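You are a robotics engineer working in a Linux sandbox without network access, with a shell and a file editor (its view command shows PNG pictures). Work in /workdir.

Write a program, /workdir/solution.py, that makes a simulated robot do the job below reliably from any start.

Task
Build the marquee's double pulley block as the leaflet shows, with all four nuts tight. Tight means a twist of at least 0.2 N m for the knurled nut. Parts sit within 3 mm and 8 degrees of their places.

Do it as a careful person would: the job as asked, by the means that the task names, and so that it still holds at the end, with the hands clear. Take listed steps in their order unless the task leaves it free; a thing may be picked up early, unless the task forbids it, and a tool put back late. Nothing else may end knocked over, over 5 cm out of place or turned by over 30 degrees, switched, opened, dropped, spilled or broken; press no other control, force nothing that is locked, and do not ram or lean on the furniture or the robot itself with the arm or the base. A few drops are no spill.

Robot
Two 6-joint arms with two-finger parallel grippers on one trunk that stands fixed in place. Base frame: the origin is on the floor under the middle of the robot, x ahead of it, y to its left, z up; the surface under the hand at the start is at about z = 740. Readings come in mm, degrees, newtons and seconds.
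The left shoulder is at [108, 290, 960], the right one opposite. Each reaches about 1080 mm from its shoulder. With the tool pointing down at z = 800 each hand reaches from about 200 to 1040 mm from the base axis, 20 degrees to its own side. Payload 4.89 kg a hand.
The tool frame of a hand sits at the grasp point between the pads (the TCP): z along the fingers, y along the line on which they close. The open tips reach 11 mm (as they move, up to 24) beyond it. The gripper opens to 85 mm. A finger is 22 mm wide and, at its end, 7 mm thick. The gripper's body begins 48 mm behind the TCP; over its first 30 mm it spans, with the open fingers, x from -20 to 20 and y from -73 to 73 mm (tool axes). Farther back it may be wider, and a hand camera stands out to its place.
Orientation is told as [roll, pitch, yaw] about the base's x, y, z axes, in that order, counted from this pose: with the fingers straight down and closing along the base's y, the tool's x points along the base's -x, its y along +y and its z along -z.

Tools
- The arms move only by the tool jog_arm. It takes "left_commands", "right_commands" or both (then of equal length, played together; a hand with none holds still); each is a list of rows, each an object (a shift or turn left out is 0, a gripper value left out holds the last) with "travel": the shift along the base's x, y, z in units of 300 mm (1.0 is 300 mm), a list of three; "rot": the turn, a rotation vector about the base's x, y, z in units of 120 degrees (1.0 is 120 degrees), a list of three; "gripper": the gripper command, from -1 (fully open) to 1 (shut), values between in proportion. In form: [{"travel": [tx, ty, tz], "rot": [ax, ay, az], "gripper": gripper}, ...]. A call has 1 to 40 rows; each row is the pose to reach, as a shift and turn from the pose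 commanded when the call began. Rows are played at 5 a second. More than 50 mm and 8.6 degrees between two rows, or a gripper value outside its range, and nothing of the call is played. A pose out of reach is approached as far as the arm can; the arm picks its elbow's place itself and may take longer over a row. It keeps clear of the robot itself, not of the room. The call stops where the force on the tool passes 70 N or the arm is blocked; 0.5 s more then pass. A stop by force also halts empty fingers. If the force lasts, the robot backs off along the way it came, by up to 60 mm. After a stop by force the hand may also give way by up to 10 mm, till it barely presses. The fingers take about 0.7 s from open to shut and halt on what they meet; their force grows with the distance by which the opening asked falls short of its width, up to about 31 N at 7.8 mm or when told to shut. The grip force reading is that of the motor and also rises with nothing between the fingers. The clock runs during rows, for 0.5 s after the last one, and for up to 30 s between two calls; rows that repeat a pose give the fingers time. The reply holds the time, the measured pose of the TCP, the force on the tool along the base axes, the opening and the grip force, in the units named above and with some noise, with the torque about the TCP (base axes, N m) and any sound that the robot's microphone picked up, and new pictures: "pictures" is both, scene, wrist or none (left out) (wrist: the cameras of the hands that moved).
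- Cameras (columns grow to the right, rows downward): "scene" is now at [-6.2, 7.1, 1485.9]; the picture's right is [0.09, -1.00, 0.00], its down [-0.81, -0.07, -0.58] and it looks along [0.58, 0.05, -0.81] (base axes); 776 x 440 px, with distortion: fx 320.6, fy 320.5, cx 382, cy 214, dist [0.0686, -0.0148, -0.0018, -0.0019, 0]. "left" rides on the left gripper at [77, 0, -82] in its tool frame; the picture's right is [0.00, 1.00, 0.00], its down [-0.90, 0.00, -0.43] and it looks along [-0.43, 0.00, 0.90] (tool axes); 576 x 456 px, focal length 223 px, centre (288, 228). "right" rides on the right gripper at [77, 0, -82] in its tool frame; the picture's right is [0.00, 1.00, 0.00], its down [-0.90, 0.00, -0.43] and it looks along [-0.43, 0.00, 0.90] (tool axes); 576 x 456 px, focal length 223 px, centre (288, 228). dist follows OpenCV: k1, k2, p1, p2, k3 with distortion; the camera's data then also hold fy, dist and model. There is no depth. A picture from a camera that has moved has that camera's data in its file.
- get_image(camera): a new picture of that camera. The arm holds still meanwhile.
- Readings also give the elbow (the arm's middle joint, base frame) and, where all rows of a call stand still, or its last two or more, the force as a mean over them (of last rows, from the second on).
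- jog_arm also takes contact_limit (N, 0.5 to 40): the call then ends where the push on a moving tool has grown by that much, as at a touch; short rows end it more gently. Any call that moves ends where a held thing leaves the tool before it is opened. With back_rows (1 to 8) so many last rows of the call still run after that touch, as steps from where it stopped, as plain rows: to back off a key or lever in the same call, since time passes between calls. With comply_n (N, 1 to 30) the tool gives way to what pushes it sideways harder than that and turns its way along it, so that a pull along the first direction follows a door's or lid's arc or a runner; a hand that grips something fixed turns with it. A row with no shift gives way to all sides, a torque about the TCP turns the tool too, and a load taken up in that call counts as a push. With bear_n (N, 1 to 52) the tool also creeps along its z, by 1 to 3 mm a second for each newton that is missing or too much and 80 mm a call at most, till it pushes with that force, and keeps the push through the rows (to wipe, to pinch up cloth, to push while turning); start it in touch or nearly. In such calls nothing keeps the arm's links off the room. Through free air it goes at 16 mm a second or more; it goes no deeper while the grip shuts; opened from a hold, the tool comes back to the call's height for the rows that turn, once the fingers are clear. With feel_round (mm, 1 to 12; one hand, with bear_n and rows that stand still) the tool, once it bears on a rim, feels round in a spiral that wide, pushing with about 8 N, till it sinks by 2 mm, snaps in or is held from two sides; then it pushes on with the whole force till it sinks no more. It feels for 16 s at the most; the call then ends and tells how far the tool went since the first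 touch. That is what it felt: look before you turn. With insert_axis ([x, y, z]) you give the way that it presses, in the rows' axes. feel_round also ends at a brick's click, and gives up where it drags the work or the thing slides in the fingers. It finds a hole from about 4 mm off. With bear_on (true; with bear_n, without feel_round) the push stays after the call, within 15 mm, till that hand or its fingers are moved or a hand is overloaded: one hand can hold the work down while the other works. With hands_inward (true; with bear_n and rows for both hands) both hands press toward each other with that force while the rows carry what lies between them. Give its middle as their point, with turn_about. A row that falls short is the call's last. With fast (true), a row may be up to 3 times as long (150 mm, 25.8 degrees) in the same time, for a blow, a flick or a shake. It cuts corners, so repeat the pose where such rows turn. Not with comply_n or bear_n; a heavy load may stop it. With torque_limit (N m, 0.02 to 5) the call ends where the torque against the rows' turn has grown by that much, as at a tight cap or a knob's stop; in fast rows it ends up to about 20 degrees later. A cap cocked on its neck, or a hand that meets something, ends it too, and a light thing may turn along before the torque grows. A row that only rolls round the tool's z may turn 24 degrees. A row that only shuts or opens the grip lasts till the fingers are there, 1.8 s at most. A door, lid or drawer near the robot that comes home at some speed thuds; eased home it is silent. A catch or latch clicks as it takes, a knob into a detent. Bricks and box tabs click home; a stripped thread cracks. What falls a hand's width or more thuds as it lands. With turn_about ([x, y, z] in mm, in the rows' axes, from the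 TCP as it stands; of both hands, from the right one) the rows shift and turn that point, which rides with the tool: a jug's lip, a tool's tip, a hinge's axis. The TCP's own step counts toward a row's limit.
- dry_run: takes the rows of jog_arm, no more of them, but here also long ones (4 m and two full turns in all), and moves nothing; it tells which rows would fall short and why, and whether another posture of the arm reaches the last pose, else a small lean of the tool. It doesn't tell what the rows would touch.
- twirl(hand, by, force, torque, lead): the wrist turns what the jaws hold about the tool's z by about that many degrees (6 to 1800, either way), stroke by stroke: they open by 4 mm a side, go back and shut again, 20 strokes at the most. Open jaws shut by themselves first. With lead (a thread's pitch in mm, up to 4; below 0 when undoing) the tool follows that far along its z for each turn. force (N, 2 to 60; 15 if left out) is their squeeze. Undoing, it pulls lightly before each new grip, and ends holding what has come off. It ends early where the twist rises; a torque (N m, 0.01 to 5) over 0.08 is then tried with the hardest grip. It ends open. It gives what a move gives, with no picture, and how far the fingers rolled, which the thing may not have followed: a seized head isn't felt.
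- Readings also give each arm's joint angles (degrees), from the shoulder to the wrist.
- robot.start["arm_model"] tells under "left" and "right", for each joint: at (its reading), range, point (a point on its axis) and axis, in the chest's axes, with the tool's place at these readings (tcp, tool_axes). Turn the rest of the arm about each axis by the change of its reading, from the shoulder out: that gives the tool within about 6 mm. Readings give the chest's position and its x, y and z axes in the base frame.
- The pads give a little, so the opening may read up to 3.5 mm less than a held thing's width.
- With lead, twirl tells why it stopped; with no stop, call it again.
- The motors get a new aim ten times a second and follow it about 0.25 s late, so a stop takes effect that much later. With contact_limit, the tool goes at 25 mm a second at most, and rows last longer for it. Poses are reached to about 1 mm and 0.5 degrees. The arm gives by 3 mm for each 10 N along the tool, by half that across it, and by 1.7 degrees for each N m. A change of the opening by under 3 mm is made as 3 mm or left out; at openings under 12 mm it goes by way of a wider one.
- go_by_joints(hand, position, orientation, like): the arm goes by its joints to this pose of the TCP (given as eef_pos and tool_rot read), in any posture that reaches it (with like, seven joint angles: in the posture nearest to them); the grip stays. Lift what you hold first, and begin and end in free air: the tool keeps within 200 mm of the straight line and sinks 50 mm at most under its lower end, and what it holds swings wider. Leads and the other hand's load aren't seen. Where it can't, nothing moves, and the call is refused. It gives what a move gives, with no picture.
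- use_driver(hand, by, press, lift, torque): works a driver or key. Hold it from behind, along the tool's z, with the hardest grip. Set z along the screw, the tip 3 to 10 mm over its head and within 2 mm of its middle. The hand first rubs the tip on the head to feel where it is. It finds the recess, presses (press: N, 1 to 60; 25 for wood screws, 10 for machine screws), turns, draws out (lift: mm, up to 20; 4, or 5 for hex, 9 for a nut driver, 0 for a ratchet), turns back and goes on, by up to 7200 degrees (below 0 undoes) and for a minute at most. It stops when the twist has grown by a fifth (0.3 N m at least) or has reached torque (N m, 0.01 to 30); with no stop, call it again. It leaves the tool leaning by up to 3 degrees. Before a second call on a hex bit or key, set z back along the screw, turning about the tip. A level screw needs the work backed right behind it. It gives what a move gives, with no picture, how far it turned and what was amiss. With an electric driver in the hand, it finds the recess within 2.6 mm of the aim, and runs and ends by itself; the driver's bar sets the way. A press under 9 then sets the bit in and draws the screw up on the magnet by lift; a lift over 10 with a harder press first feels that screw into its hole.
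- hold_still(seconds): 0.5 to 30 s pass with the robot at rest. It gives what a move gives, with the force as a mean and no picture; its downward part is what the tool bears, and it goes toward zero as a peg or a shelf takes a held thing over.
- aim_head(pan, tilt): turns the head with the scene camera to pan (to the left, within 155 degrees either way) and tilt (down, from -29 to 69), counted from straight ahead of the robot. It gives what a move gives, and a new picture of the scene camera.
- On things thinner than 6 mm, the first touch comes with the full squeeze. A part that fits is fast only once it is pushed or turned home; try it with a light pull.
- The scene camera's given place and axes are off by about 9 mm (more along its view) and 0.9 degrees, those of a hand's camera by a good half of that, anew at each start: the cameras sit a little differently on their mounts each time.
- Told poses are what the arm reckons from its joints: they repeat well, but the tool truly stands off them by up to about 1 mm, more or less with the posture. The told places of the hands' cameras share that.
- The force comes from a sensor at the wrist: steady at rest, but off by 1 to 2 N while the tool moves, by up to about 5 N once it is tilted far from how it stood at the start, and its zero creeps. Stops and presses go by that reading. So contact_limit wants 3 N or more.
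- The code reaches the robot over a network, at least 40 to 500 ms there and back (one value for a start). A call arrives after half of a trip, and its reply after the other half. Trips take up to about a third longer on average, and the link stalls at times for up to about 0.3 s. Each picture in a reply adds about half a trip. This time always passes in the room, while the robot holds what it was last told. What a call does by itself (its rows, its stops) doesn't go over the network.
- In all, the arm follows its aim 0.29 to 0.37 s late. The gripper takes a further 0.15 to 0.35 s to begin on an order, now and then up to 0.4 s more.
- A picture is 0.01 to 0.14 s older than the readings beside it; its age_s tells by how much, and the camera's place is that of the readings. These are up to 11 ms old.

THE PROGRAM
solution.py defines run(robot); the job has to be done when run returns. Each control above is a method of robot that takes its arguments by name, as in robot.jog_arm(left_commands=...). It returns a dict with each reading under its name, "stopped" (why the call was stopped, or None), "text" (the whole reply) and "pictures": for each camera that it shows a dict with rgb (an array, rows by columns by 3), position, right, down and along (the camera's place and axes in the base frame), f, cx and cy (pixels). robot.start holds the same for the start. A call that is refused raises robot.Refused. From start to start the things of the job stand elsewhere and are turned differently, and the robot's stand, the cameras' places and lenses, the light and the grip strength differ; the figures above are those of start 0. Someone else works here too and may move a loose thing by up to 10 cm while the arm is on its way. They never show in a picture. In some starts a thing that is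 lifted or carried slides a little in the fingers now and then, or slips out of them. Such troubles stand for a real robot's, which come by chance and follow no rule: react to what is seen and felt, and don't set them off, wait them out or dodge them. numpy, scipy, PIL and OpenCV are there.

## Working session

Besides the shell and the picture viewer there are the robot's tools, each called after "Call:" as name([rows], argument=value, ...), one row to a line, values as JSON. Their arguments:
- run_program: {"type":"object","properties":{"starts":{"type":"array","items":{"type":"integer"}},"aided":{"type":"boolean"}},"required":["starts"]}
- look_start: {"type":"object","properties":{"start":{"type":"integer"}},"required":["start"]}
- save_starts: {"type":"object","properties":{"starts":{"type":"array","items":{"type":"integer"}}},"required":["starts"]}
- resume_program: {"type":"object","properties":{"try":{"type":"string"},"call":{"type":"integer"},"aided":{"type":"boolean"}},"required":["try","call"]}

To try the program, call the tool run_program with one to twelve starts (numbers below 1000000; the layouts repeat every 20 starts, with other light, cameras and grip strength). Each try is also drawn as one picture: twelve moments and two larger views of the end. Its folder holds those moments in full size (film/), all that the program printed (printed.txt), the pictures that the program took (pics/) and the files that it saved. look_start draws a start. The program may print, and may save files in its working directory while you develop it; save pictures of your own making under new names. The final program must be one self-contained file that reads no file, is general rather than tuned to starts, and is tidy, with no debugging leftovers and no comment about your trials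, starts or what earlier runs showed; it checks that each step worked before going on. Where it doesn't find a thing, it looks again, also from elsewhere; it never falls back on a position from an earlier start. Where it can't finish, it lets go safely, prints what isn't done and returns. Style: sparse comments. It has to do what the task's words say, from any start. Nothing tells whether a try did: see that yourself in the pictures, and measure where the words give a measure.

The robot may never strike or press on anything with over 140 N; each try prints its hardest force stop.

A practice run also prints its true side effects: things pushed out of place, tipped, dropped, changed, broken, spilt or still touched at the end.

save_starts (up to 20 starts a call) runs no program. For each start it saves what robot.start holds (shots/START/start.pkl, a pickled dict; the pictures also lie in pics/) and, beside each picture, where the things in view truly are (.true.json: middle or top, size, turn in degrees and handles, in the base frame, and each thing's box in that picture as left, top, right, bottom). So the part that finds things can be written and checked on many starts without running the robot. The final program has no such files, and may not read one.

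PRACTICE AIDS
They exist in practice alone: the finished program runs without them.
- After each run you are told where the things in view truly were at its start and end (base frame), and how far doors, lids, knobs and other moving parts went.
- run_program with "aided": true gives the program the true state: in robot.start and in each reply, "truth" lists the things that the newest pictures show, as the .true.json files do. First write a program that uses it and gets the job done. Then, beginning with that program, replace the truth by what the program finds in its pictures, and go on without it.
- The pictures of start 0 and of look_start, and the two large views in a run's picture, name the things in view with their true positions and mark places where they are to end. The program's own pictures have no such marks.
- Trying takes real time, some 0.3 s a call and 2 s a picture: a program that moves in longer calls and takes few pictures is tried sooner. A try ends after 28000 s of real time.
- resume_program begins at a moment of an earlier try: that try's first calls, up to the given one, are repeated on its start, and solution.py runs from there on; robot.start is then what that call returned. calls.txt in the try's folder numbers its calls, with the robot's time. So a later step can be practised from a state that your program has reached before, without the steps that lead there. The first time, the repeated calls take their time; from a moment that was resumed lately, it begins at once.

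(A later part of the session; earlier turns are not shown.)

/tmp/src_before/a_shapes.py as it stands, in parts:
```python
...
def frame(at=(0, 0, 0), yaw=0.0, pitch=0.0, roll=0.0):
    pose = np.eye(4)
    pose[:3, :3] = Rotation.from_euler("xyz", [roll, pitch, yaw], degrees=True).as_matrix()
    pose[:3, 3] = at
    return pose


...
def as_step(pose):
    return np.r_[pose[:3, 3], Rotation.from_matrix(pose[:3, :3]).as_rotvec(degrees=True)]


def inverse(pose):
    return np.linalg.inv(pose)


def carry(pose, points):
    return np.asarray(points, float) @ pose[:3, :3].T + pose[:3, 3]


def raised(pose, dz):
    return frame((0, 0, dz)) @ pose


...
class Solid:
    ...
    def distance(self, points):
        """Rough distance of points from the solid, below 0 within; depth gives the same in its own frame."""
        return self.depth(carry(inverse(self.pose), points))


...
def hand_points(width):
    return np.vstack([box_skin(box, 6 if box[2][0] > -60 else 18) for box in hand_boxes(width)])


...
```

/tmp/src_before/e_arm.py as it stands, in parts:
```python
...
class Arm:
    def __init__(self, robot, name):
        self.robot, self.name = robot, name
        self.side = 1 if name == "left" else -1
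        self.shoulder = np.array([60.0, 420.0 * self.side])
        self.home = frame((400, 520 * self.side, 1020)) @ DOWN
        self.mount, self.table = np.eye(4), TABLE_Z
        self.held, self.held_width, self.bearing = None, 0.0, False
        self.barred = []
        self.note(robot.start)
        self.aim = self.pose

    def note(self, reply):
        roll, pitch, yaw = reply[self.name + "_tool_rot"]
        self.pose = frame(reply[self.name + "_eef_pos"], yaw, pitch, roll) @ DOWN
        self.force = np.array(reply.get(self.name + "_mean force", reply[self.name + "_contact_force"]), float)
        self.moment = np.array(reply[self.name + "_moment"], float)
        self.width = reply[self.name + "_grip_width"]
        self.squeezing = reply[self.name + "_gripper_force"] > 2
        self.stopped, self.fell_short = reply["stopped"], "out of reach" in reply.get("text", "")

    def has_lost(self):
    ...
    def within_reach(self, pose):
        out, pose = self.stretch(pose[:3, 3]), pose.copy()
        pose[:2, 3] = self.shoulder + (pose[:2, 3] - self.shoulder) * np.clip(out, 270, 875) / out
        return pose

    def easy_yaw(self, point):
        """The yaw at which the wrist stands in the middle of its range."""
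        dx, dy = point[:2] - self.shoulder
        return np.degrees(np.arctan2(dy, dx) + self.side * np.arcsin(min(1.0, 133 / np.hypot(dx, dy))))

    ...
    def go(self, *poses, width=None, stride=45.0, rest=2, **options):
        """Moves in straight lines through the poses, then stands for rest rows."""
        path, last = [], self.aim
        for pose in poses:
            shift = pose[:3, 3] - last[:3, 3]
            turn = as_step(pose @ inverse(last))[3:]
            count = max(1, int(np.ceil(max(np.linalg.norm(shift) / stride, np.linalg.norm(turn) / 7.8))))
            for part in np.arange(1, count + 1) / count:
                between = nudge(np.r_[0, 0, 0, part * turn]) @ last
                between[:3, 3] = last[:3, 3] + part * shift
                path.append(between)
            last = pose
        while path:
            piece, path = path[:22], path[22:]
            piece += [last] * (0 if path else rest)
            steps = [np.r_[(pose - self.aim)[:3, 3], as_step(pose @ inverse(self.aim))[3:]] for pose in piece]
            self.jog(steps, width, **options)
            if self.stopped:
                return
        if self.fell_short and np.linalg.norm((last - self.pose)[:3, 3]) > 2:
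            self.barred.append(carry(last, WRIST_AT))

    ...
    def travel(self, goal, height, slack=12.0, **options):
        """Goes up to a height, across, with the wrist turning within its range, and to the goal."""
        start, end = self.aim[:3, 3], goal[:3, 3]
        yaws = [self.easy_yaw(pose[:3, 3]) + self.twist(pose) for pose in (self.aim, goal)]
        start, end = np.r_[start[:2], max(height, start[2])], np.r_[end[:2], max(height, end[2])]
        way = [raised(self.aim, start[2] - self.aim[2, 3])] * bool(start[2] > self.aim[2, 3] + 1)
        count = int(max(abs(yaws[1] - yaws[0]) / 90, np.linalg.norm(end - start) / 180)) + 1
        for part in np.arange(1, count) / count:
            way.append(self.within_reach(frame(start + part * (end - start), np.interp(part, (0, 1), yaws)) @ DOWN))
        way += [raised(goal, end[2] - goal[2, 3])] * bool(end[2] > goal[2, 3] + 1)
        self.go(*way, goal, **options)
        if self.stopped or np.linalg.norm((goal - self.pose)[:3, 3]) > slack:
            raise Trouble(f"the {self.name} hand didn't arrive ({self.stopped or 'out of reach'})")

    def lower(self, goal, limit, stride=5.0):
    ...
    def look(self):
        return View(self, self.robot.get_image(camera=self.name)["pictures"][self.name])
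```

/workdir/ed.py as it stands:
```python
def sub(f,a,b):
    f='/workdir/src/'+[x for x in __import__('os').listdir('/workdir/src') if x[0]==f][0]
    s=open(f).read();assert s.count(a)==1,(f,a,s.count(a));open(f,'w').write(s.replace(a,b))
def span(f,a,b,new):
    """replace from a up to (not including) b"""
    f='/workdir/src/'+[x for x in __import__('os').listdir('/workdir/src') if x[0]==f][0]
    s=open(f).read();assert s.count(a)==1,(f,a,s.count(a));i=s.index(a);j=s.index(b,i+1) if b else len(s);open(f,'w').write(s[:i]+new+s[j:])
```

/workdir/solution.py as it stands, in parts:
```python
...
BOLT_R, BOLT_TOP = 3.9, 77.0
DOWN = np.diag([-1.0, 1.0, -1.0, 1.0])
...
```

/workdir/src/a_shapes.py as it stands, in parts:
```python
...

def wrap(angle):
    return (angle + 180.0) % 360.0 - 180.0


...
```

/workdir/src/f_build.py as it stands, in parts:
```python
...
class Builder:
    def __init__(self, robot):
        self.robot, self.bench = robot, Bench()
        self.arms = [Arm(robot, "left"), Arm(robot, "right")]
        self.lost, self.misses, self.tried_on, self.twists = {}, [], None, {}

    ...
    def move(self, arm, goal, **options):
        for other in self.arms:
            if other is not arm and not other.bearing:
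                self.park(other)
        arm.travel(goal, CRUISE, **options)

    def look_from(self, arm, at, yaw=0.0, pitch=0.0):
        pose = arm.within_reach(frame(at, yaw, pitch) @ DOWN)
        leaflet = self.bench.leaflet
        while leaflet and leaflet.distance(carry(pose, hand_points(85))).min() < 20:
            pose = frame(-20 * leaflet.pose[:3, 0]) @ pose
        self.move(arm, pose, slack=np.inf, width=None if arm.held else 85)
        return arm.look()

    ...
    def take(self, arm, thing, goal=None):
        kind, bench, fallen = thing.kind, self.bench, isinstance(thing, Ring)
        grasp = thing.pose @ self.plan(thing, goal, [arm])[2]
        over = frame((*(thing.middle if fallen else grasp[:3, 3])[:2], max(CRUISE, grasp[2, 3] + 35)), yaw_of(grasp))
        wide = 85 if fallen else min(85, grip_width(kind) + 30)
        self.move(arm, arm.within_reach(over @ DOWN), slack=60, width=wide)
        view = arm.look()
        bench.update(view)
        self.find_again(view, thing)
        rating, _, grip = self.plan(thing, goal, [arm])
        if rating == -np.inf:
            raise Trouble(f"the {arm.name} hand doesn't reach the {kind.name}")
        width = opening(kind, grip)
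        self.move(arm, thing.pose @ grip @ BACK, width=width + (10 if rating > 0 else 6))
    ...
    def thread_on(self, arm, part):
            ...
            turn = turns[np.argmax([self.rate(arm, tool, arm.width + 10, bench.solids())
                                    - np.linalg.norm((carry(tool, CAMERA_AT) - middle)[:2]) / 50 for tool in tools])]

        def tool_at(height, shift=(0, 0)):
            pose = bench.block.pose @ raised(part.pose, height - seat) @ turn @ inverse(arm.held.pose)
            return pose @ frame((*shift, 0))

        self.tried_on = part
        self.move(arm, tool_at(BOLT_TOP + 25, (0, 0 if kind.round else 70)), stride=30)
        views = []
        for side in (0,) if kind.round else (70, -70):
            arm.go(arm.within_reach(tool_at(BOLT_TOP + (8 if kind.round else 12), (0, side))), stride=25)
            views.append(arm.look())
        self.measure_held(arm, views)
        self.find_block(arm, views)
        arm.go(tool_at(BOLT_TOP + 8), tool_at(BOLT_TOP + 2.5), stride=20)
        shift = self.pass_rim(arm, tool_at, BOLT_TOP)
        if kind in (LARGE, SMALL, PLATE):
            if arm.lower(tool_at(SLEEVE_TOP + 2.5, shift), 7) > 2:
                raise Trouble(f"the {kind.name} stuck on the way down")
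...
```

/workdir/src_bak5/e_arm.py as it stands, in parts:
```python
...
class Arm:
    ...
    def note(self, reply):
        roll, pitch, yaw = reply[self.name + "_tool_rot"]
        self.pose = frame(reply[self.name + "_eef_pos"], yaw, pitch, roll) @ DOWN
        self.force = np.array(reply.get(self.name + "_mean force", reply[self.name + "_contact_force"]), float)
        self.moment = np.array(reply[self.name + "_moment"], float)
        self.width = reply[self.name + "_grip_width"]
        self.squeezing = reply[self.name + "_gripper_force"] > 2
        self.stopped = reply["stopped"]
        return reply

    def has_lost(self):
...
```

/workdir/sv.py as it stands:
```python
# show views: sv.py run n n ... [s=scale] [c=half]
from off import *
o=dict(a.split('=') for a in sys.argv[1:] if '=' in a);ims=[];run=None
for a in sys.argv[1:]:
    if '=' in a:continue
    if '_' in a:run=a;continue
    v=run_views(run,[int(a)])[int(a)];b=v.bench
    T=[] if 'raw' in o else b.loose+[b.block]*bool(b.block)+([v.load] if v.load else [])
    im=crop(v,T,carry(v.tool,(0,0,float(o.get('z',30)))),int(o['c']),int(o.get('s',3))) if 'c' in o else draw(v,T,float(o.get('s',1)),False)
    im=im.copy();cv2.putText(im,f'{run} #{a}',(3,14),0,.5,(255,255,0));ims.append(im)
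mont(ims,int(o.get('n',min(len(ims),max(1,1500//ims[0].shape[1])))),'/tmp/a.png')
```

```bash
cd /workdir && for s in 12 11 16 5; do ./lg 034_$s 0 999 130| awk '/^ #/{n=$1;next} /^(=====|TROUBLE|SHIFT|EXAMINE|CASE)/{print n,$0}'; echo; done
```

```text
#30 CASE 1
#30 ===== axle sleeve [ 0. 0. 12.]
#46 ===== axle sleeve [57. 0. 12.]
#61 ===== large sheave [ 0. 0. 12.]
#78 ===== small sheave [57. 0. 12.]
#95 ===== spacer [-55. 0. 12.]
#111 ===== spacer [109. 0. 12.]
#139 ===== eye plate [ 0. 0. 28.7]
#161 ===== spacer [-55. 0. 32.7]
#161 SHIFT BLOCK [526.23 29.2 ] [384. 96.]
#181 EXAMINE spacer [442.34 118.63 880. ] [418.96 117.13 764.25] [-0.14 -0.07 0.99] 0.28
#187 EXAMINE spacer [502.86 -46.77 880. ] [502.39 -46.54 748.15] [0. 0. 1.] 0.98

#30 CASE 2
#30 ===== spacer [-55. 0. 12.]
#45 ===== spacer [109. 0. 12.]
#73 ===== eye plate [ 0. 0. 28.7]
#94 ===== spacer [-55. 0. 32.7]
#109 ===== spacer [109. 0. 32.7]
#114 TROUBLE the spacer is no longer where it was seen
#115 ===== spacer [109. 0. 32.7]
#123 EXAMINE spacer [349.38 -68.9 880. ] [348.63 -69.74 748.2 ] [0. 0. 1.] 0.98
#138 ===== drilled cheek [ 0. 0. 49.4]
#158 ===== knurled nut [ 0. 0. 61.4]
#191 ===== knurled nut [57. 0. 61.4]
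#191 SHIFT BLOCK [604.46 73.37] [640. 16.]
#212 EXAMINE knurled nut [595.48 163.5 880. ] [596.36 163.02 747.28] [-0.25 0.12 0.96] 0.83

#30 CASE 3
#30 ===== spacer [-55. 0. 12.]
#45 ===== spacer [109. 0. 12.]
#49 TROUBLE the spacer is no longer where it was seen
#50 ===== spacer [109. 0. 12.]
#81 ===== set down
#96 ===== eye plate [ 0. 0. 28.7]
#105 EXAMINE eye plate [656.75 146. 880. ] [739.62 47.97 744.22] [-0.01 -0.01 1. ] 0.84
#122 TROUBLE the block isn't where it was
#131 ===== eye plate [ 0. 0. 28.7]
#145 EXAMINE eye plate [708.42 331.49 880. ] [704.77 259.63 743.35] [ 0.02 -0.01 1. ] 1.0
#148 TROUBLE the left hand didn't arrive (STOP 6 : the arm was blocked (forearm on something outside); the commanded pose is now the me
#149 ===== eye plate [ 0. 0. 28.7]
#152 TROUBLE the left hand didn't arrive (STOP 5 : the arm was blocked (forearm on something outside); the commanded pose is now the me
#153 ===== eye plate [ 0. 0. 28.7]
#156 TROUBLE the left hand didn't arrive (STOP 5 : the arm was blocked (forearm on something outside); the commanded pose is now the me
#157 ===== eye plate [ 0. 0. 28.7]
#160 TROUBLE the left hand didn't arrive (STOP 5 : the arm was blocked (forearm on something outside); the commanded pose is now the me
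#161 ===== eye plate [ 0. 0. 28.7]
#164 TROUBLE the left hand didn't arrive (STOP 5 : the arm was blocked (forearm on something outside); the commanded pose is now the me
#165 ===== eye plate [ 0. 0. 28.7]
#168 TROUBLE the left hand didn't arrive (STOP 5 : the arm was blocked (forearm on something outside); the commanded pose is now the me
#169 ===== eye plate [ 0. 0. 28.7]
#172 TROUBLE the left hand didn't arrive (STOP 5 : the arm was blocked (forearm on something outside); the commanded pose is now the me
#173 ===== eye plate [ 0. 0. 28.7]
#176 TROUBLE the left hand didn't arrive (STOP 5 : the arm was blocked (forearm on something outside); the commanded pose is now the me
#177 ===== eye plate [ 0. 0. 28.7]
#180 TROUBLE the left hand didn't arrive (STOP 5 : the arm was blocked (forearm on something outside); the commanded pose is now the me
#181 ===== eye plate [ 0. 0. 28.7]
#184 TROUBLE the left hand didn't arrive (STOP 5 : the arm was blocked (forearm on something outside); the commanded pose is now the me
#185 ===== eye plate [ 0. 0. 28.7]
#188 TROUBLE the left hand didn't arrive (STOP 5 : the arm was blocked (forearm on something outside); the commanded pose is now the me
#189 ===== eye plate [ 0. 0. 28.7]
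#192 TROUBLE the left hand didn't arrive (STOP 5 : the arm was blocked (forearm on something outside); the commanded pose is now the me
#193 ===== eye plate [ 0. 0. 28.7]
#196 TROUBLE the left hand didn't arrive (STOP 5 : the arm was blocked (forearm on something outside); the commanded pose is now the me

#30 CASE 4
#30 ===== spacer [-55. 0. 12.]
#46 ===== spacer [109. 0. 12.]
#84 EXAMINE eye plate [ 562.57 -241.18 880. ] [ 559.18 -323.37 758.14] [-0.01 0.01 1. ] 1.0
#89 ===== eye plate [ 0. 0. 28.7]
#97 EXAMINE eye plate [ 561.28 -234.53 880. ] [ 560.15 -294.12 757.66] [0.01 0.13 0.99] 1.0
```

```bash
cd /workdir && ./lg 034_16 105 152 175 | grep -v ' pic '
```

```text
EXAMINE eye plate [656.75 146. 880. ] [739.62 47.97 744.22] [-0.01 -0.01 1. ] 0.84
plans [(-1.7, 'left', ([737.67, 40.94, 741.45]))]
 #106 235s/327 l 24 80.6,-105.2,-10.1 -> 737.3,40.9,869.6 0,0.1,-108.7 F -0.5,0.31,0.93 M -0.12,-0.12,0 w 85.1 0 
found eye plate [737.41 41.26 741.73 0.65 -0.35 71.29] 0.91 1.0
 #108 238s/332 l 5 0.1,-0.1,-86.2 -> 737.3,40.9,783.7 -0.2,0.7,-108.6 F 0.07,-0.38,0.71 M 0.01,-0.04,0 w 68.0 0 
found eye plate [739.36 40.69 741.91 0.34 -0.42 70.09] 0.91 0.97
 #110 239s/335 l 3 1.8,-0.5,0.2 -> 739.8,40.1,783.9 -0.2,0.6,-109.6 F -0.57,0.58,0.37 M -0.12,-0.14,0.02 w 68.0 0 
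 #111 241s/337 l 7 -0.1,0.3,-24 -> 739.4,40.6,760 0,0.8,-110.1 F -0.75,-1.55,1.2 M 0.21,-0.1,0.07 w 68.0 0 
 #112 243s/339 l 3 0,0,0 -> 739.4,40.5,760.2 0.1,0.7,-110.1 F -0.74,-0.97,1.02 M 0.01,-0.05,0.02 w 61.7 44 
held [ 0.06 -0.13 -18.29 0.31 -0.21 -179.81] + [ 0.14 -0.01 -0.04 0.14 -0.01 0.04] q 0.91 0.89
 #114 246s/344 l 8 -5,1.1,100.3 -> 734.6,41.5,859.7 0.4,0,-108.8 F -0.07,-0.01,-2.44 M -0.01,-0.03,0.01 w 61.7 44 
 #115 247s/346 l 3 -0,0,-12.8 -> 735,41.8,847.3 0.4,0,-108.8 F 0.35,-0.19,-2.23 M -0.02,0,0.03 w 61.7 43 
 #117 250s/351 l 8 -132.6,45.2,-0.7 -> 601.8,86.9,846.6 0,0.1,-109 F 0.16,-0.25,-2.99 M 0.02,0.06,-0.06 w 61.7 43 
held [ -0.08 -0.12 -18.33 0.28 -0.44 -179.77] + [ 0.03 -0.11 -0.13 -0.26 0.16 0.02] q 0.84 0.88 0.89
block [666.82 64.79 740.16] 70.05 q 0.17 0.69
block [657. 68.43 739.99] 82.21 q 0.48 0.74
block [725.87 34.09 740.12] 79.89 q 0.03 0.96
block [734.15 83.56 739.98] -99.04 q 0.07 0.95
 #119 254s/360 l 17 114.9,3.1,93 -> 716.8,90.3,939.6 0.1,0,0 F -0.49,0.11,-2.41 M -0.06,-0.13,0 w 61.7 44 
block [668.16 66.6 740.18] 69.28 q 0.31 0.96
block [714.4 202.28 739.96] 44.97 q 0.1 1.0
block [649.6 148.73 739.88] 21.13 q 0.17 1.0
block [611.31 74.01 739.98] -17.14 q 0.15 0.9
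 #121 257s/364 l 5 -40,119.9,0 -> 676.5,210.1,939.4 0.1,0,0 F 0.1,-0.3,-2.2 M 0.03,-0.02,0 w 61.7 44 
block [667.7 66.68 740.06] 69.52 q 0.26 1.0
block [637.65 68.46 739.34] 101.44 q 0.69 0.98
TROUBLE the block isn't where it was
 #123 258s/368 l 3 0,0,0 -> 676.7,210.2,939.4 0.1,0,0 F 0.09,-0.1,-2.19 M 0.02,-0.03,0 w 61.7 43 
 #124 260s/369 l 3 0,0,1 -> 676.9,210.1,940.8 0.1,0,0 F -0.07,0.1,-2.17 M -0.03,-0.03,0 w 61.7 44 
 #125 264s/375 l 15 27.2,-1.8,-80.2 -> 704.4,207.8,860 0.1,0.2,90.1 F 0.28,-0.37,-1.92 M 0.05,-0.04,0.02 w 61.7 44 
 #127 266s/380 l 6 -0.1,0.1,-71.9 -> 704.1,207.8,801.9 0,0.2,90.2 F 0.93,0.59,-7.11 M 0,-0.03,0 w 61.7 44 STOP 6 : the arm was blocked (forearm on something outside) ['the lef
 #128 268s/383 l 18 -0,0,-47.4 -> 708.4,206.9,804 -1.1,0.3,90.2 F -0.4,0.1,-2.2 M 0,-0.06,-0.01 w 61.7 44 STOP 6 : the arm was blocked (forearm on something outside) ['the lef
 #129 269s/385 l 19 -4.4,1.3,-49.5 -> 712,206.8,806.1 -2,0.4,90.1 F -0.1,-0.1,-2.6 M 0.04,-0.04,-0.01 w 61.7 44 STOP 5 : the arm was blocked (forearm on something outside) ['t
 #130 271s/387 l 3 0,0,0 -> 712.7,207.2,806.5 -2.2,0.4,90.1 F -0.28,-0.28,-0.52 M 0.06,-0.06,0 w 71.3 0 ['the left forearm leant on something, up to 25 N', 'hardest press of b
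 #131 273s/389 l 5 0,0,63.8 -> 712.4,207.4,868.9 -2.1,0.4,90.1 F -0.25,-0.19,0.42 M 0.06,-0.02,0 w 71.3 0 ['the left forearm leant on something, up to 16 N', 'hardest press of
===== eye plate [ 0. 0. 28.7]
 #132 277s/393 l 18 -74.6,-138.6,0.3 -> 638.1,69,868.4 0.1,0,-19.8 F -0.23,0.14,0.58 M -0.06,-0.07,0 w 85.1 0 ['hardest press of base, trunk or arm so far: 80 N', 'stops so fa
block [637.58 68.68 740.74] 101.34 q 0.57 0.96
GAP [ 0.01 -0. -3.98 -0.13 -0.1 0.1 ] 0.25 0.24 0.82
GAP [-0.01 -0.01 25.98 -0.16 0.65 0. ] 0.25 0.25 0.78
 #134 280s/397 l 10 -0.1,-0.1,1.6 -> 638.3,69.3,870.1 0.1,0.1,-69.8 F -0.51,0.15,0.63 M -0.04,-0.11,0 w 85.1 0 ['hardest press of base, trunk or arm so far: 80 N', 'stops so f
block [638.01 68.32 739.92] 101.02 q 0.52 1.0
GAP [ 0.01 -0.04 -0.67 0.22 0.32 -0.02] 0.31 0.31 0.92
GAP [ 0. -0.05 9.06 0.36 -0.69 -0.18] 0.28 0.28 0.92
 #136 285s/402 l 16 -0.2,-0.2,-0 -> 637.8,68.8,870.1 0.1,-0.1,30 F 0.16,0.45,0.69 M -0.09,0.04,0.02 w 85.1 0 ['hardest press of base, trunk or arm so far: 80 N', 'stops so far
block [637.72 68.92 740.51] 101.33 q 0.52 1.0
GAP [-0. 0.02 -1.81 -0.09 -2.54 0.03] 0.22 0.22 0.87
GAP [-0. -0.01 31.68 -0.14 0.15 -0.07] 0.21 0.2 0.88
 #138 287s/405 l 6 96.3,132.5,20 -> 734.1,201.4,890.1 0,0.1,0 F -0.02,0.19,0.98 M 0.09,-0.08,0 w 85.1 0 ['hardest press of base, trunk or arm so far: 80 N', 'stops so far: 3']
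 #140 290s/410 l 11 -25.6,130.4,-10 -> 708.7,331.4,880 0.4,0.1,-65.9 F -0.01,-1.4,0.3 M 0.14,-0.06,0.05 w 85.1 0 ['hardest press of base, trunk or arm so far: 80 N', 'stops so
 #142 294s/415 l 11 -0.1,0,0 -> 708.5,331.5,880.4 0.1,0.1,3.7 F -0.06,-0.01,0.72 M 0.02,-0.02,0.01 w 85.1 0 ['hardest press of base, trunk or arm so far: 80 N', 'stops so far:
 #144 297s/418 l 11 -0,-0,-0.1 -> 708.6,331.5,879.7 0.1,0,73.8 F 0.16,0.29,0.61 M -0.04,-0.02,0.01 w 85.1 0 ['hardest press of base, trunk or arm so far: 80 N', 'stops so far:
EXAMINE eye plate [708.42 331.49 880. ] [704.77 259.63 743.35] [ 0.02 -0.01 1. ] 1.0
plans [(9.9, 'left', ([713.94, 206.07, 742.19]))]
 #146 300s/423 l 5 5.8,-125.8,-9.9 -> 713.6,205.3,870.5 -0.3,-0.1,90 F 0.36,-0.51,0.83 M -0.02,0.07,0 w 85.1 0 ['hardest press of base, trunk or arm so far: 80 N', 'stops so f
found eye plate [704.24 267.14 741.03 0.58 0.74 -89.39] 0.99 1.0
 #148 303s/427 l 6 -9.8,60.9,-86.4 -> 711.5,268.3,830.2 -1.4,-0.9,90.8 F 2.69,0.21,1.38 M -0.01,-0.05,-0.02 w 72.3 0 STOP 6 : the arm was blocked (forearm on something outside
TROUBLE the left hand didn't arrive (STOP 6 : the arm was blocked (forearm on something outside); the commanded pose is now the measured one)
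 #149 305s/429 l 4 0,0,39.8 -> 711.6,268.3,870.4 -1.4,-0.9,90.8 F -0.41,0.36,0.53 M -0.09,-0.04,-0.03 w 72.3 0 ['hardest press of base, trunk or arm so far: 80 N', 'stops so f
===== eye plate [ 0. 0. 28.7]
plans [(10.0, 'left', ([704.24, 267.14, 741.03]))]
 #150 306s/430 l 3 -7.2,-1.4,-0.1 -> 704.3,267.1,870.2 -0.1,0,90.8 F -0.06,0.19,1.06 M -0.01,0.02,0.01 w 85.1 0 ['hardest press of base, trunk or arm so far: 80 N', 'stops so 
found eye plate [705.01 266.96 741.17 0.63 0.42 -89.71] 0.97 1.0
 #152 309s/434 l 5 0.6,-0.5,-86.3 -> 710.4,268.8,829 -1.5,-0.5,90.3 F 2.83,0.03,0.89 M -0.04,-0.04,-0.01 w 72.3 0 STOP 5 : the arm was blocked (forearm on something outside) [
TROUBLE the left hand didn't arrive (STOP 5 : the arm was blocked (forearm on something outside); the commanded pose is now the measured one)
```

View /workdir/runs/034_start16/film.png

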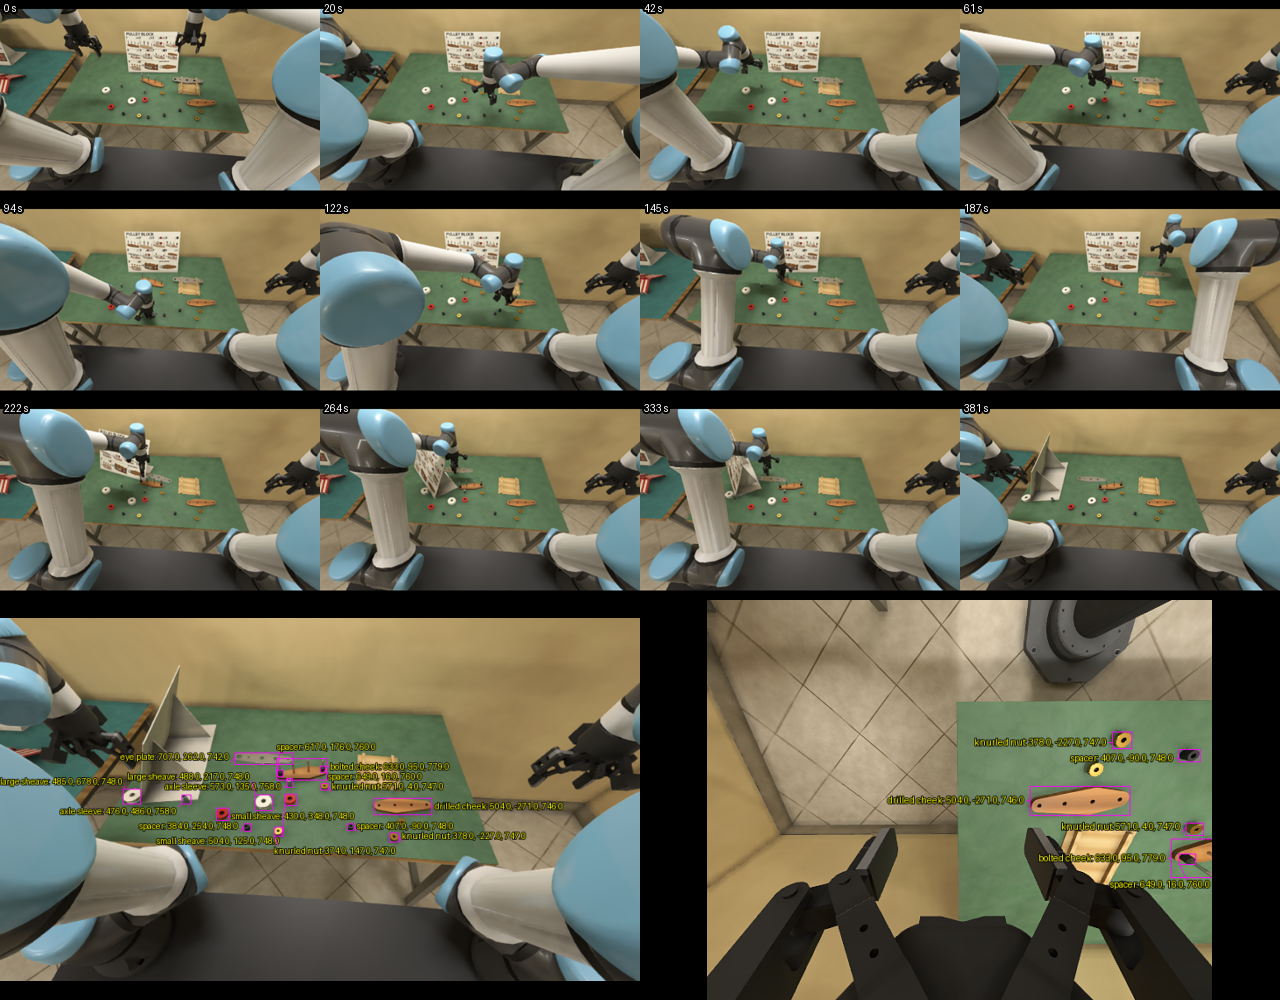

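```bash
cd /workdir && ./lg 034_16 66 105 215 | grep -v ' pic '; ./lg 034_16 127 127 500; python sv.py 034_16 97 101 107 116 118 120 122 126
```

```text
 #66 151s/222 l 15 -302.9,351.5,150 -> 400.3,520,1020.2 -0.1,0,0.1 F -0.63,0.4,0.85 M 0.1,0,-0.01 w 28.7 0 
 #67 155s/225 r 14 307.6,333,-150.1 -> 707.6,-187,869.6 -0.1,0.1,86.3 F 0.38,0.38,0.37 M 0.05,-0.1,-0.01 w 85.1 0 
found eye plate [ 708.57 -186.87 755.25 -0.03 0.31 -93.45] 1.0 1.0
 #69 158s/228 r 5 1.1,0.2,-78.1 -> 708.7,-187.1,791.6 0.1,-0.1,86.6 F 0.47,-0.11,-0.27 M 0.02,-0.01,0.01 w 72.3 0 
found eye plate [ 708.48 -186.8 755.46 0.3 -0.04 -93.41] 0.97 0.94
 #71 160s/231 r 7 -0.3,0.2,-23.7 -> 708.9,-187.2,768.2 0.1,-0.1,86.6 F 0.22,-0.27,0.61 M 0.07,0.05,0.01 w 72.3 0 
 #72 162s/233 r 3 0,0,0 -> 708.9,-187.2,768.4 0,-0.2,86.6 F 0.33,-0.41,0.71 M 0.08,0.09,0.01 w 61.7 43 
held [ 0.33 0.44 -12.94 0.05 0.33 179.99] + [ 0.18 0.42 0.15 -0.06 0.22 -0.05] q 0.9 0.69
 #74 167s/239 r 20 0,0,86.4 -> 708.5,-187.4,854.6 -0.1,-0.2,86.6 F -0.1,0.09,-2.61 M -0.02,0,-0.01 w 61.7 42 
 #75 170s/243 r 9 91.4,-85,0.2 -> 799.6,-272.1,854.7 0,0.3,86.6 F -0.25,-0.2,-2.67 M 0.02,-0.07,0.02 w 61.7 43 
 #77 172s/248 r 6 0.1,-0,-72 -> 799.8,-272.2,782.6 0,0.2,86.6 F -0.01,0.21,-2.64 M -0.02,-0.01,0.01 w 61.7 44 
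 #78 175s/251 r 14 0.1,0,-34 -> 800.3,-272.4,758.6 0,0.2,86.6 F -0.1,0.1,-1.2 M 0.06,-0.09,0.02 w 61.7 43 STOP 12 : CONTACT 
 #79 176s/253 r 6 -0.1,0,-9.8 -> 800.3,-272.4,758.6 0,0.2,86.6 F -0.1,0,-1 M 0.07,-0.08,0 w 61.7 43 STOP 3 : CONTACT 
 #80 178s/256 r 3 0,0,0 -> 800.3,-272.4,758.6 0,0.2,86.6 F -0.36,-0.2,0.08 M 0.06,-0.09,0.01 w 71.0 0 
 #81 180s/257 r 6 0,0,111.4 -> 800.2,-272.3,869.9 0,0.2,86.6 F -0.28,-0.17,0.5 M 0.04,-0.02,0 w 71.0 0 
===== set down
 #82 185s/262 r 22 -0.2,0.2,0 -> 800.4,-271.8,870.1 0,0,-78.4 F -0.1,-0.2,0.3 M 0.04,-0.03,0 w 84.8 0 
 #83 187s/264 r 4 -0.1,-0,-0 -> 800.4,-271.8,870.2 0,0,-93.4 F -0.13,-0.23,0.34 M 0.07,-0.02,-0.01 w 84.8 0 
found eye plate [ 799.92 -271.99 739.93 -0.31 -0.21 -93.44] 0.99 1.0
 #85 189s/268 r 5 -0.1,0.2,-86.4 -> 800.1,-271.9,783.8 0.1,-0.5,-93.3 F 0.36,-0.31,0.27 M 0.07,-0.04,0.02 w 68.0 0 
found eye plate [ 799.8 -271.81 739.85 -0.63 -0.15 -93.45] 0.99 0.94
 #87 192s/271 r 7 -0.1,0.1,-24.1 -> 799.8,-271.1,759.4 0.1,-0.5,-93.3 F -0.42,-0.35,0.52 M 0.07,-0.1,0 w 68.0 0 
 #88 194s/274 r 3 0,0,0 -> 799.7,-271.2,759.4 -0.2,-0.6,-93.3 F -0.42,-0.14,0.7 M 0.02,0.03,-0.01 w 61.7 43 
held [ 0.4 0.2 -19.55 -0.09 0.1 -0.15] + [-0.12 -0.45 -0.19 0.11 -0.03 0.03] q 0.92 0.75
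 #90 199s/283 r 22 -54.3,269.7,110.5 -> 745.8,-1.6,870.1 -0.1,0,48.5 F 0.3,-1.2,-3.1 M 0.04,0.01,-0.08 w 61.7 43 
 #91 201s/287 r 6 -8.6,42.6,-10.6 -> 737.1,40.5,859.7 0.2,-0.2,71.5 F 0.11,-0.1,-2.96 M 0.03,0.01,0.01 w 61.7 44 
 #92 203s/289 r 4 -0,0.1,-60.1 -> 736.8,40.5,799.6 0.2,-0.2,71.5 F 0.55,-0.14,-3.08 M 0.06,0.05,0 w 61.7 44 
 #93 205s/293 r 11 0.1,0.1,-42 -> 737.6,41.3,761 0,-0.4,71.5 F -1.45,-0.29,2.72 M -0.02,-0.03,-0.01 w 61.7 44 STOP 11 : CONTACT 
 #94 207s/295 r 3 -0.1,-0.1,-3.6 -> 737.8,41.3,761 0,-0.4,71.5 F -1.54,-0.72,3.29 M 0.03,-0.03,0.01 w 61.7 44 STOP 3 : CONTACT 
 #95 208s/297 r 3 0,0,0 -> 737.8,41.3,761 0,-0.4,71.5 F -0.34,-0.17,0.37 M 0.03,-0.03,0 w 66.3 0 
 #96 210s/299 r 6 0,0,109 -> 737.5,41.2,869.8 0,-0.4,71.5 F -0.18,-0.13,0.63 M 0.03,0,-0.02 w 66.3 0 
===== eye plate [ 0. 0. 28.7]
 #97 214s/302 r 12 32.2,6.6,20.1 -> 769.8,47.7,890.5 0,-0.1,-0.2 F -0.45,-0.11,0.03 M 0.01,-0.05,-0.01 w 85.1 0 
 #99 218s/307 r 18 -369.6,-567.7,129.9 -> 400.2,-519.6,1020.2 0,-0.2,-0.2 F -0.65,-1.03,0.13 M 0.05,0.02,0 w 85.1 0 
 #100 222s/310 l 14 256.7,-374,-140.1 -> 656.4,145.9,880.1 -0.1,0,-82.9 F 0.36,-0.09,0.84 M -0.1,-0.07,0.01 w 85.1 0 
 #102 225s/315 l 11 0.1,0,-0 -> 656.5,146.1,880.3 -0.1,-0.2,-13.1 F -0.17,0.05,0.25 M 0.01,0,0 w 85.1 0 
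 #104 228s/319 l 11 0.1,-0,-0.1 -> 656.9,146,880.4 -0.1,0.1,57.1 F -0.35,-0.13,0.53 M 0.06,-0.07,0 w 85.1 0 
EXAMINE eye plate [656.75 146. 880. ] [739.62 47.97 744.22] [-0.01 -0.01 1. ] 0.84
plans [(-1.7, 'left', ([737.67, 40.94, 741.45]))]
 #127 266s/380 l 6 -0.1,0.1,-71.9 -> 704.1,207.8,801.9 0,0.2,90.2 F 0.93,0.59,-7.11 M 0,-0.03,0 w 61.7 44 STOP 6 : the arm was blocked (forearm on something outside) ['the left forearm leant on something, up to 24 N', 'stops so far: 1']Traceback (most recent call last):
  File "/workdir/sv.py", line 7, in <module>
    v=run_views(run,[int(a)])[int(a)];b=v.bench
      ~~~~~~~~~~~~~~~~~~~~~~~^^^^^^^^
KeyError: 97
```

View /tmp/a.png

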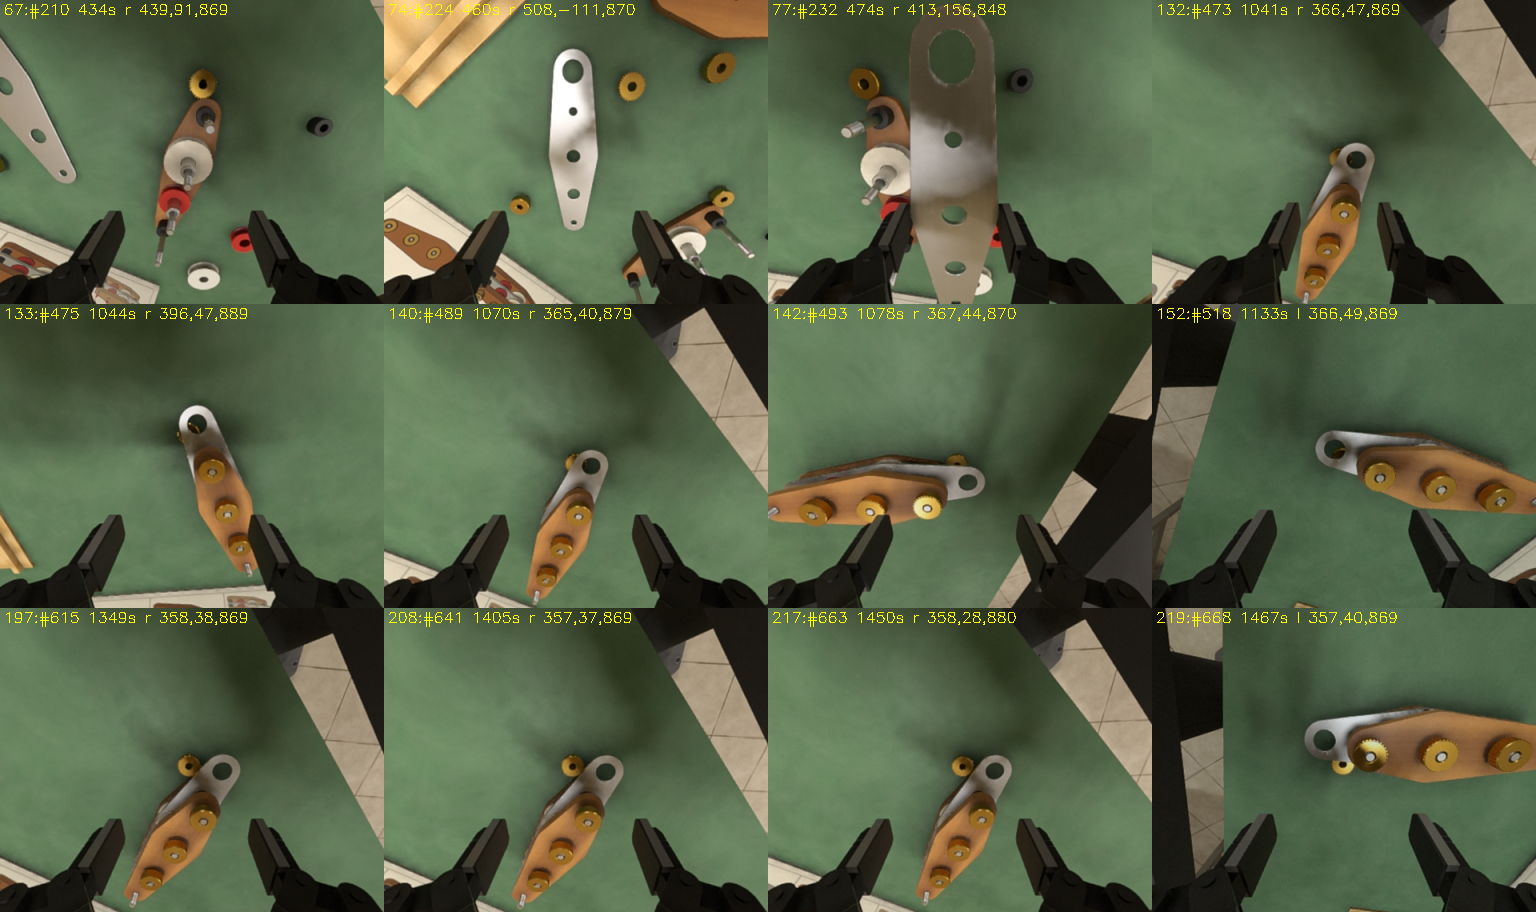

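```bash
cd /workdir && python sv.py 034_16 76 84 89 98 101 107 116 118; grep -h STOCK runs/034_*/log.txt runs/024*/log.txt runs/018*/log.txt| sed 's/.*leaflet//'; grep -h "truly\|leaflet" runs/034_start16/printed.txt | head -2; python - <<'E'
import json,glob
for s in range(20):
    for f in glob.glob(f'/workdir/shots/{s}/pics/*.true.json'):
        d=json.load(open(f));d=d if isinstance(d,list) else d.get('things',d)
        for t in d:
            if 'leaf' in str(t):print(s,t);break
E
```

```text
 (array([798.36, 158.  ]), np.float64(0.0), 215)
 (array([754.68, 119.96]), np.float64(-0.05), 217)
 (array([741.83,  62.  ]), np.float64(0.03), 215)
 (array([692.7 , 181.96]), np.float64(-0.06), 216)
 (array([741.42, 104.15]), np.float64(0.04), 217)
 (array([739.14,  60.  ]), np.float64(0.0), 217)
 (array([703.03,  16.12]), np.float64(0.11), 215)
 (array([790.34,  -4.12]), np.float64(-0.05), 217)
 (array([808.6 , -81.98]), np.float64(0.03), 215)
 (array([706.79, -63.95]), np.float64(0.02), 217)
 (array([806.87, 129.85]), np.float64(-0.05), 219)
 (array([755.23,  37.8 ]), np.float64(-0.06), 218)
 (array([800.61, -17.85]), np.float64(-0.1), 216)
 (array([846.43,  80.  ]), np.float64(0.0), 217)
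 (array([849.14,  31.84]), np.float64(-0.05), 217)
 (array([762.29,  27.94]), np.float64(-0.03), 217)
```

View /tmp/a.png

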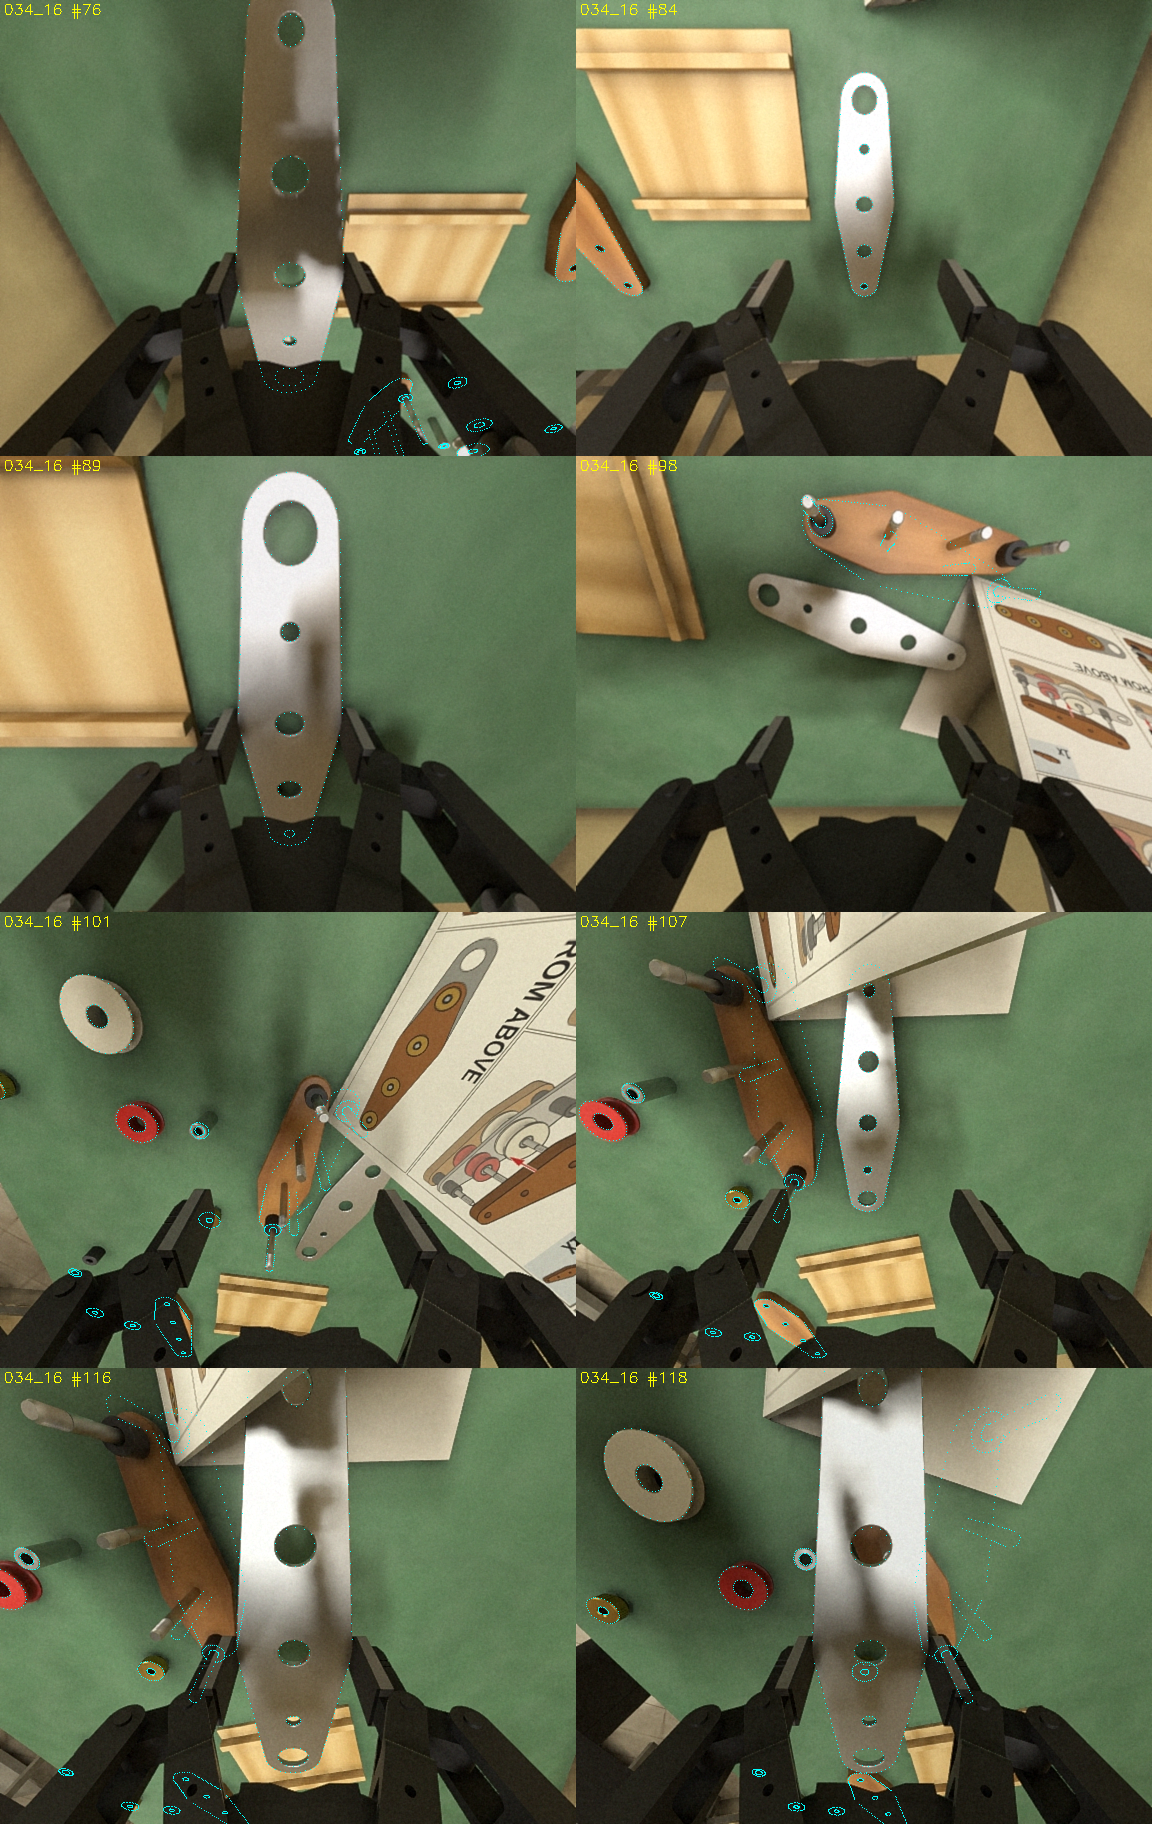

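```bash
cd /workdir && grep -c 'was blocked' runs/*/log.txt | grep -v ':0'; python - <<'E'
from ed import *
sub('e','''    def __init__(self, robot, name):
        self.robot, self.name = robot, name''','''    def __init__(self, robot, name, bench):
        self.robot, self.name, self.bench = robot, name, bench''')
sub('f','[Arm(robot, "left"), Arm(robot, "right")]','[Arm(robot, name, self.bench) for name in ("left", "right")]')
sub('e','''        self.stopped, self.fell_short = reply["stopped"], "out of reach" in reply.get("text", "")
''','''        self.stopped = reply["stopped"]
        self.fell_short = "out of reach" in reply.get("text", "") or "was blocked" in (self.stopped or "")
''')
sub('e','''            if self.stopped:
                return
        if self.fell''','''            if self.stopped:
                break
        if self.fell''')
sub('e','''    def easy_yaw(''','''    def retreat(self, poses):
        """The shift that keeps the hand and its load clear of the leaflet in all these poses."""
        leaflet, shift = self.bench.leaflet, np.eye(4)
        load = [carry(self.held.pose, self.held.kind.rims[:, :3])] if self.held else []
        points = np.array([carry(pose, np.vstack([hand_points(85)] + load)) for pose in poses])
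        while leaflet and leaflet.distance(carry(shift, points)).min() < 18:
            shift[:3, 3] -= 15 * leaflet.pose[:3, 0]
        return shift

    def vantage(self, pose):
        """A pose to look from, near the one wished for."""
        pose = self.within_reach(pose)
        return self.retreat([pose]) @ pose

    def easy_yaw(''')
span('e','''        way = [raised(self.aim, start[2]''','''        self.go(*way, goal''','''        count = int(max(abs(yaws[1] - yaws[0]) / 90, np.linalg.norm(end - start) / 180)) + 1
        across = [self.within_reach(frame(start + part * (end - start), np.interp(part, (0, 1), yaws)) @ DOWN)
                  for part in np.linspace(0, 1, 6 * count + 1)]
        across[0], across[-1] = raised(self.aim, start[2] - self.aim[2, 3]), raised(goal, end[2] - goal[2, 3])
        retreat = self.retreat(across)
        way = [across[0]] + [retreat @ pose for pose in across[::6]] + [across[-1]]
        way = [pose for pose, after in zip(way, way[1:] + [goal]) if differ(pose, after) and differ(pose, self.aim)]
''')
sub('a','''def wrap(angle):''','''def differ(a, b):
    return abs(as_step(inverse(a) @ b)).max() > 1


def wrap(angle):''')
span('f','''        pose = arm.within_reach(frame(at, yaw, pitch) @ DOWN)''','''        return arm.look()''','''        self.move(arm, arm.vantage(frame(at, yaw, pitch) @ DOWN), slack=np.inf, width=None if arm.held else 85)
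''')
sub('f','arm.within_reach(over @ DOWN)','arm.vantage(over @ DOWN)')
sub('f','''        self.move(arm, tool_at(BOLT_TOP + 25, (0, 0 if kind.round else 70)), stride=30)''','''        self.move(arm, arm.vantage(tool_at(BOLT_TOP + 25, (0, 0 if kind.round else 70))), stride=30)''')
sub('f','arm.go(arm.within_reach(tool_at(','arm.go(arm.vantage(tool_at(')
E
sed -n '/def travel/,/def lower/p' src/e_arm.py; grep -n within_reach src/*.py; cat tb.py | head -40
```

```text
runs/034_start16/log.txt:29
    def travel(self, goal, height, slack=12.0, **options):
        """Goes up to a height, across, with the wrist turning within its range, and to the goal."""
        start, end = self.aim[:3, 3], goal[:3, 3]
        yaws = [self.easy_yaw(pose[:3, 3]) + self.twist(pose) for pose in (self.aim, goal)]
        start, end = np.r_[start[:2], max(height, start[2])], np.r_[end[:2], max(height, end[2])]
        count = int(max(abs(yaws[1] - yaws[0]) / 90, np.linalg.norm(end - start) / 180)) + 1
        across = [self.within_reach(frame(start + part * (end - start), np.interp(part, (0, 1), yaws)) @ DOWN)
                  for part in np.linspace(0, 1, 6 * count + 1)]
        across[0], across[-1] = raised(self.aim, start[2] - self.aim[2, 3]), raised(goal, end[2] - goal[2, 3])
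        retreat = self.retreat(across)
        way = [across[0]] + [retreat @ pose for pose in across[::6]] + [across[-1]]
        way = [pose for pose, after in zip(way, way[1:] + [goal]) if differ(pose, after) and differ(pose, self.aim)]
        self.go(*way, goal, **options)
        if self.stopped or np.linalg.norm((goal - self.pose)[:3, 3]) > slack:
            raise Trouble(f"the {self.name} hand didn't arrive ({self.stopped or 'out of reach'})")

    def lower(self, goal, limit, stride=5.0):
src/e_arm.py:52:    def within_reach(self, pose):
src/e_arm.py:68:        pose = self.within_reach(pose)
src/e_arm.py:132:        across = [self.within_reach(frame(start + part * (end - start), np.interp(part, (0, 1), yaws)) @ DOWN)
from off import *
run=sys.argv[1];a=int(sys.argv[2]);d='runs/'+run.replace('_','_start');Z=None;prev={};tot={}
for n,name,kw,r in load_calls(d):
    T=r.get('truth',[]);B=[t for t in T if t['name'].startswith(('bolted','drilled'))]
    if not B or n<a:continue
    M=inverse(frame(B[0]['centre'],B[0]['yaw']));K=lambda p:int(np.argmin(abs(np.array(BOLTS)-26-carry(M,p)[0])))
    f=lambda t:'%d/%d/%d'%(t['foot_top_z'][0]%10,t['centre'][2]%10,t['foot_top_z'][1]%10)
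    z=[t['name'][:1].upper()+f(t) for t in T if t['name'][:3] in('bol','eye','dri')]+sorted(f"n{K(t['centre'])}:"+f(t) for t in T if t['name'][:3]=='knu')
    for t in T:
        if t['name'][:3]=='knu':
            k=K(t['centre']);y=t['yaw']-B[0]['yaw'];tot[k]=tot.get(k,0)+((prev.get(k,y)-y+90)%360-90);prev[k]=y
    if z!=Z:print(n,name[:3],*z,[int(tot[k]) for k in sorted(tot)],'w',round(r['left_grip_width']),round(r['right_grip_width']),'Fz',round(r['left_contact_force'][2]),round(r['right_contact_force'][2]))
    Z=z
```

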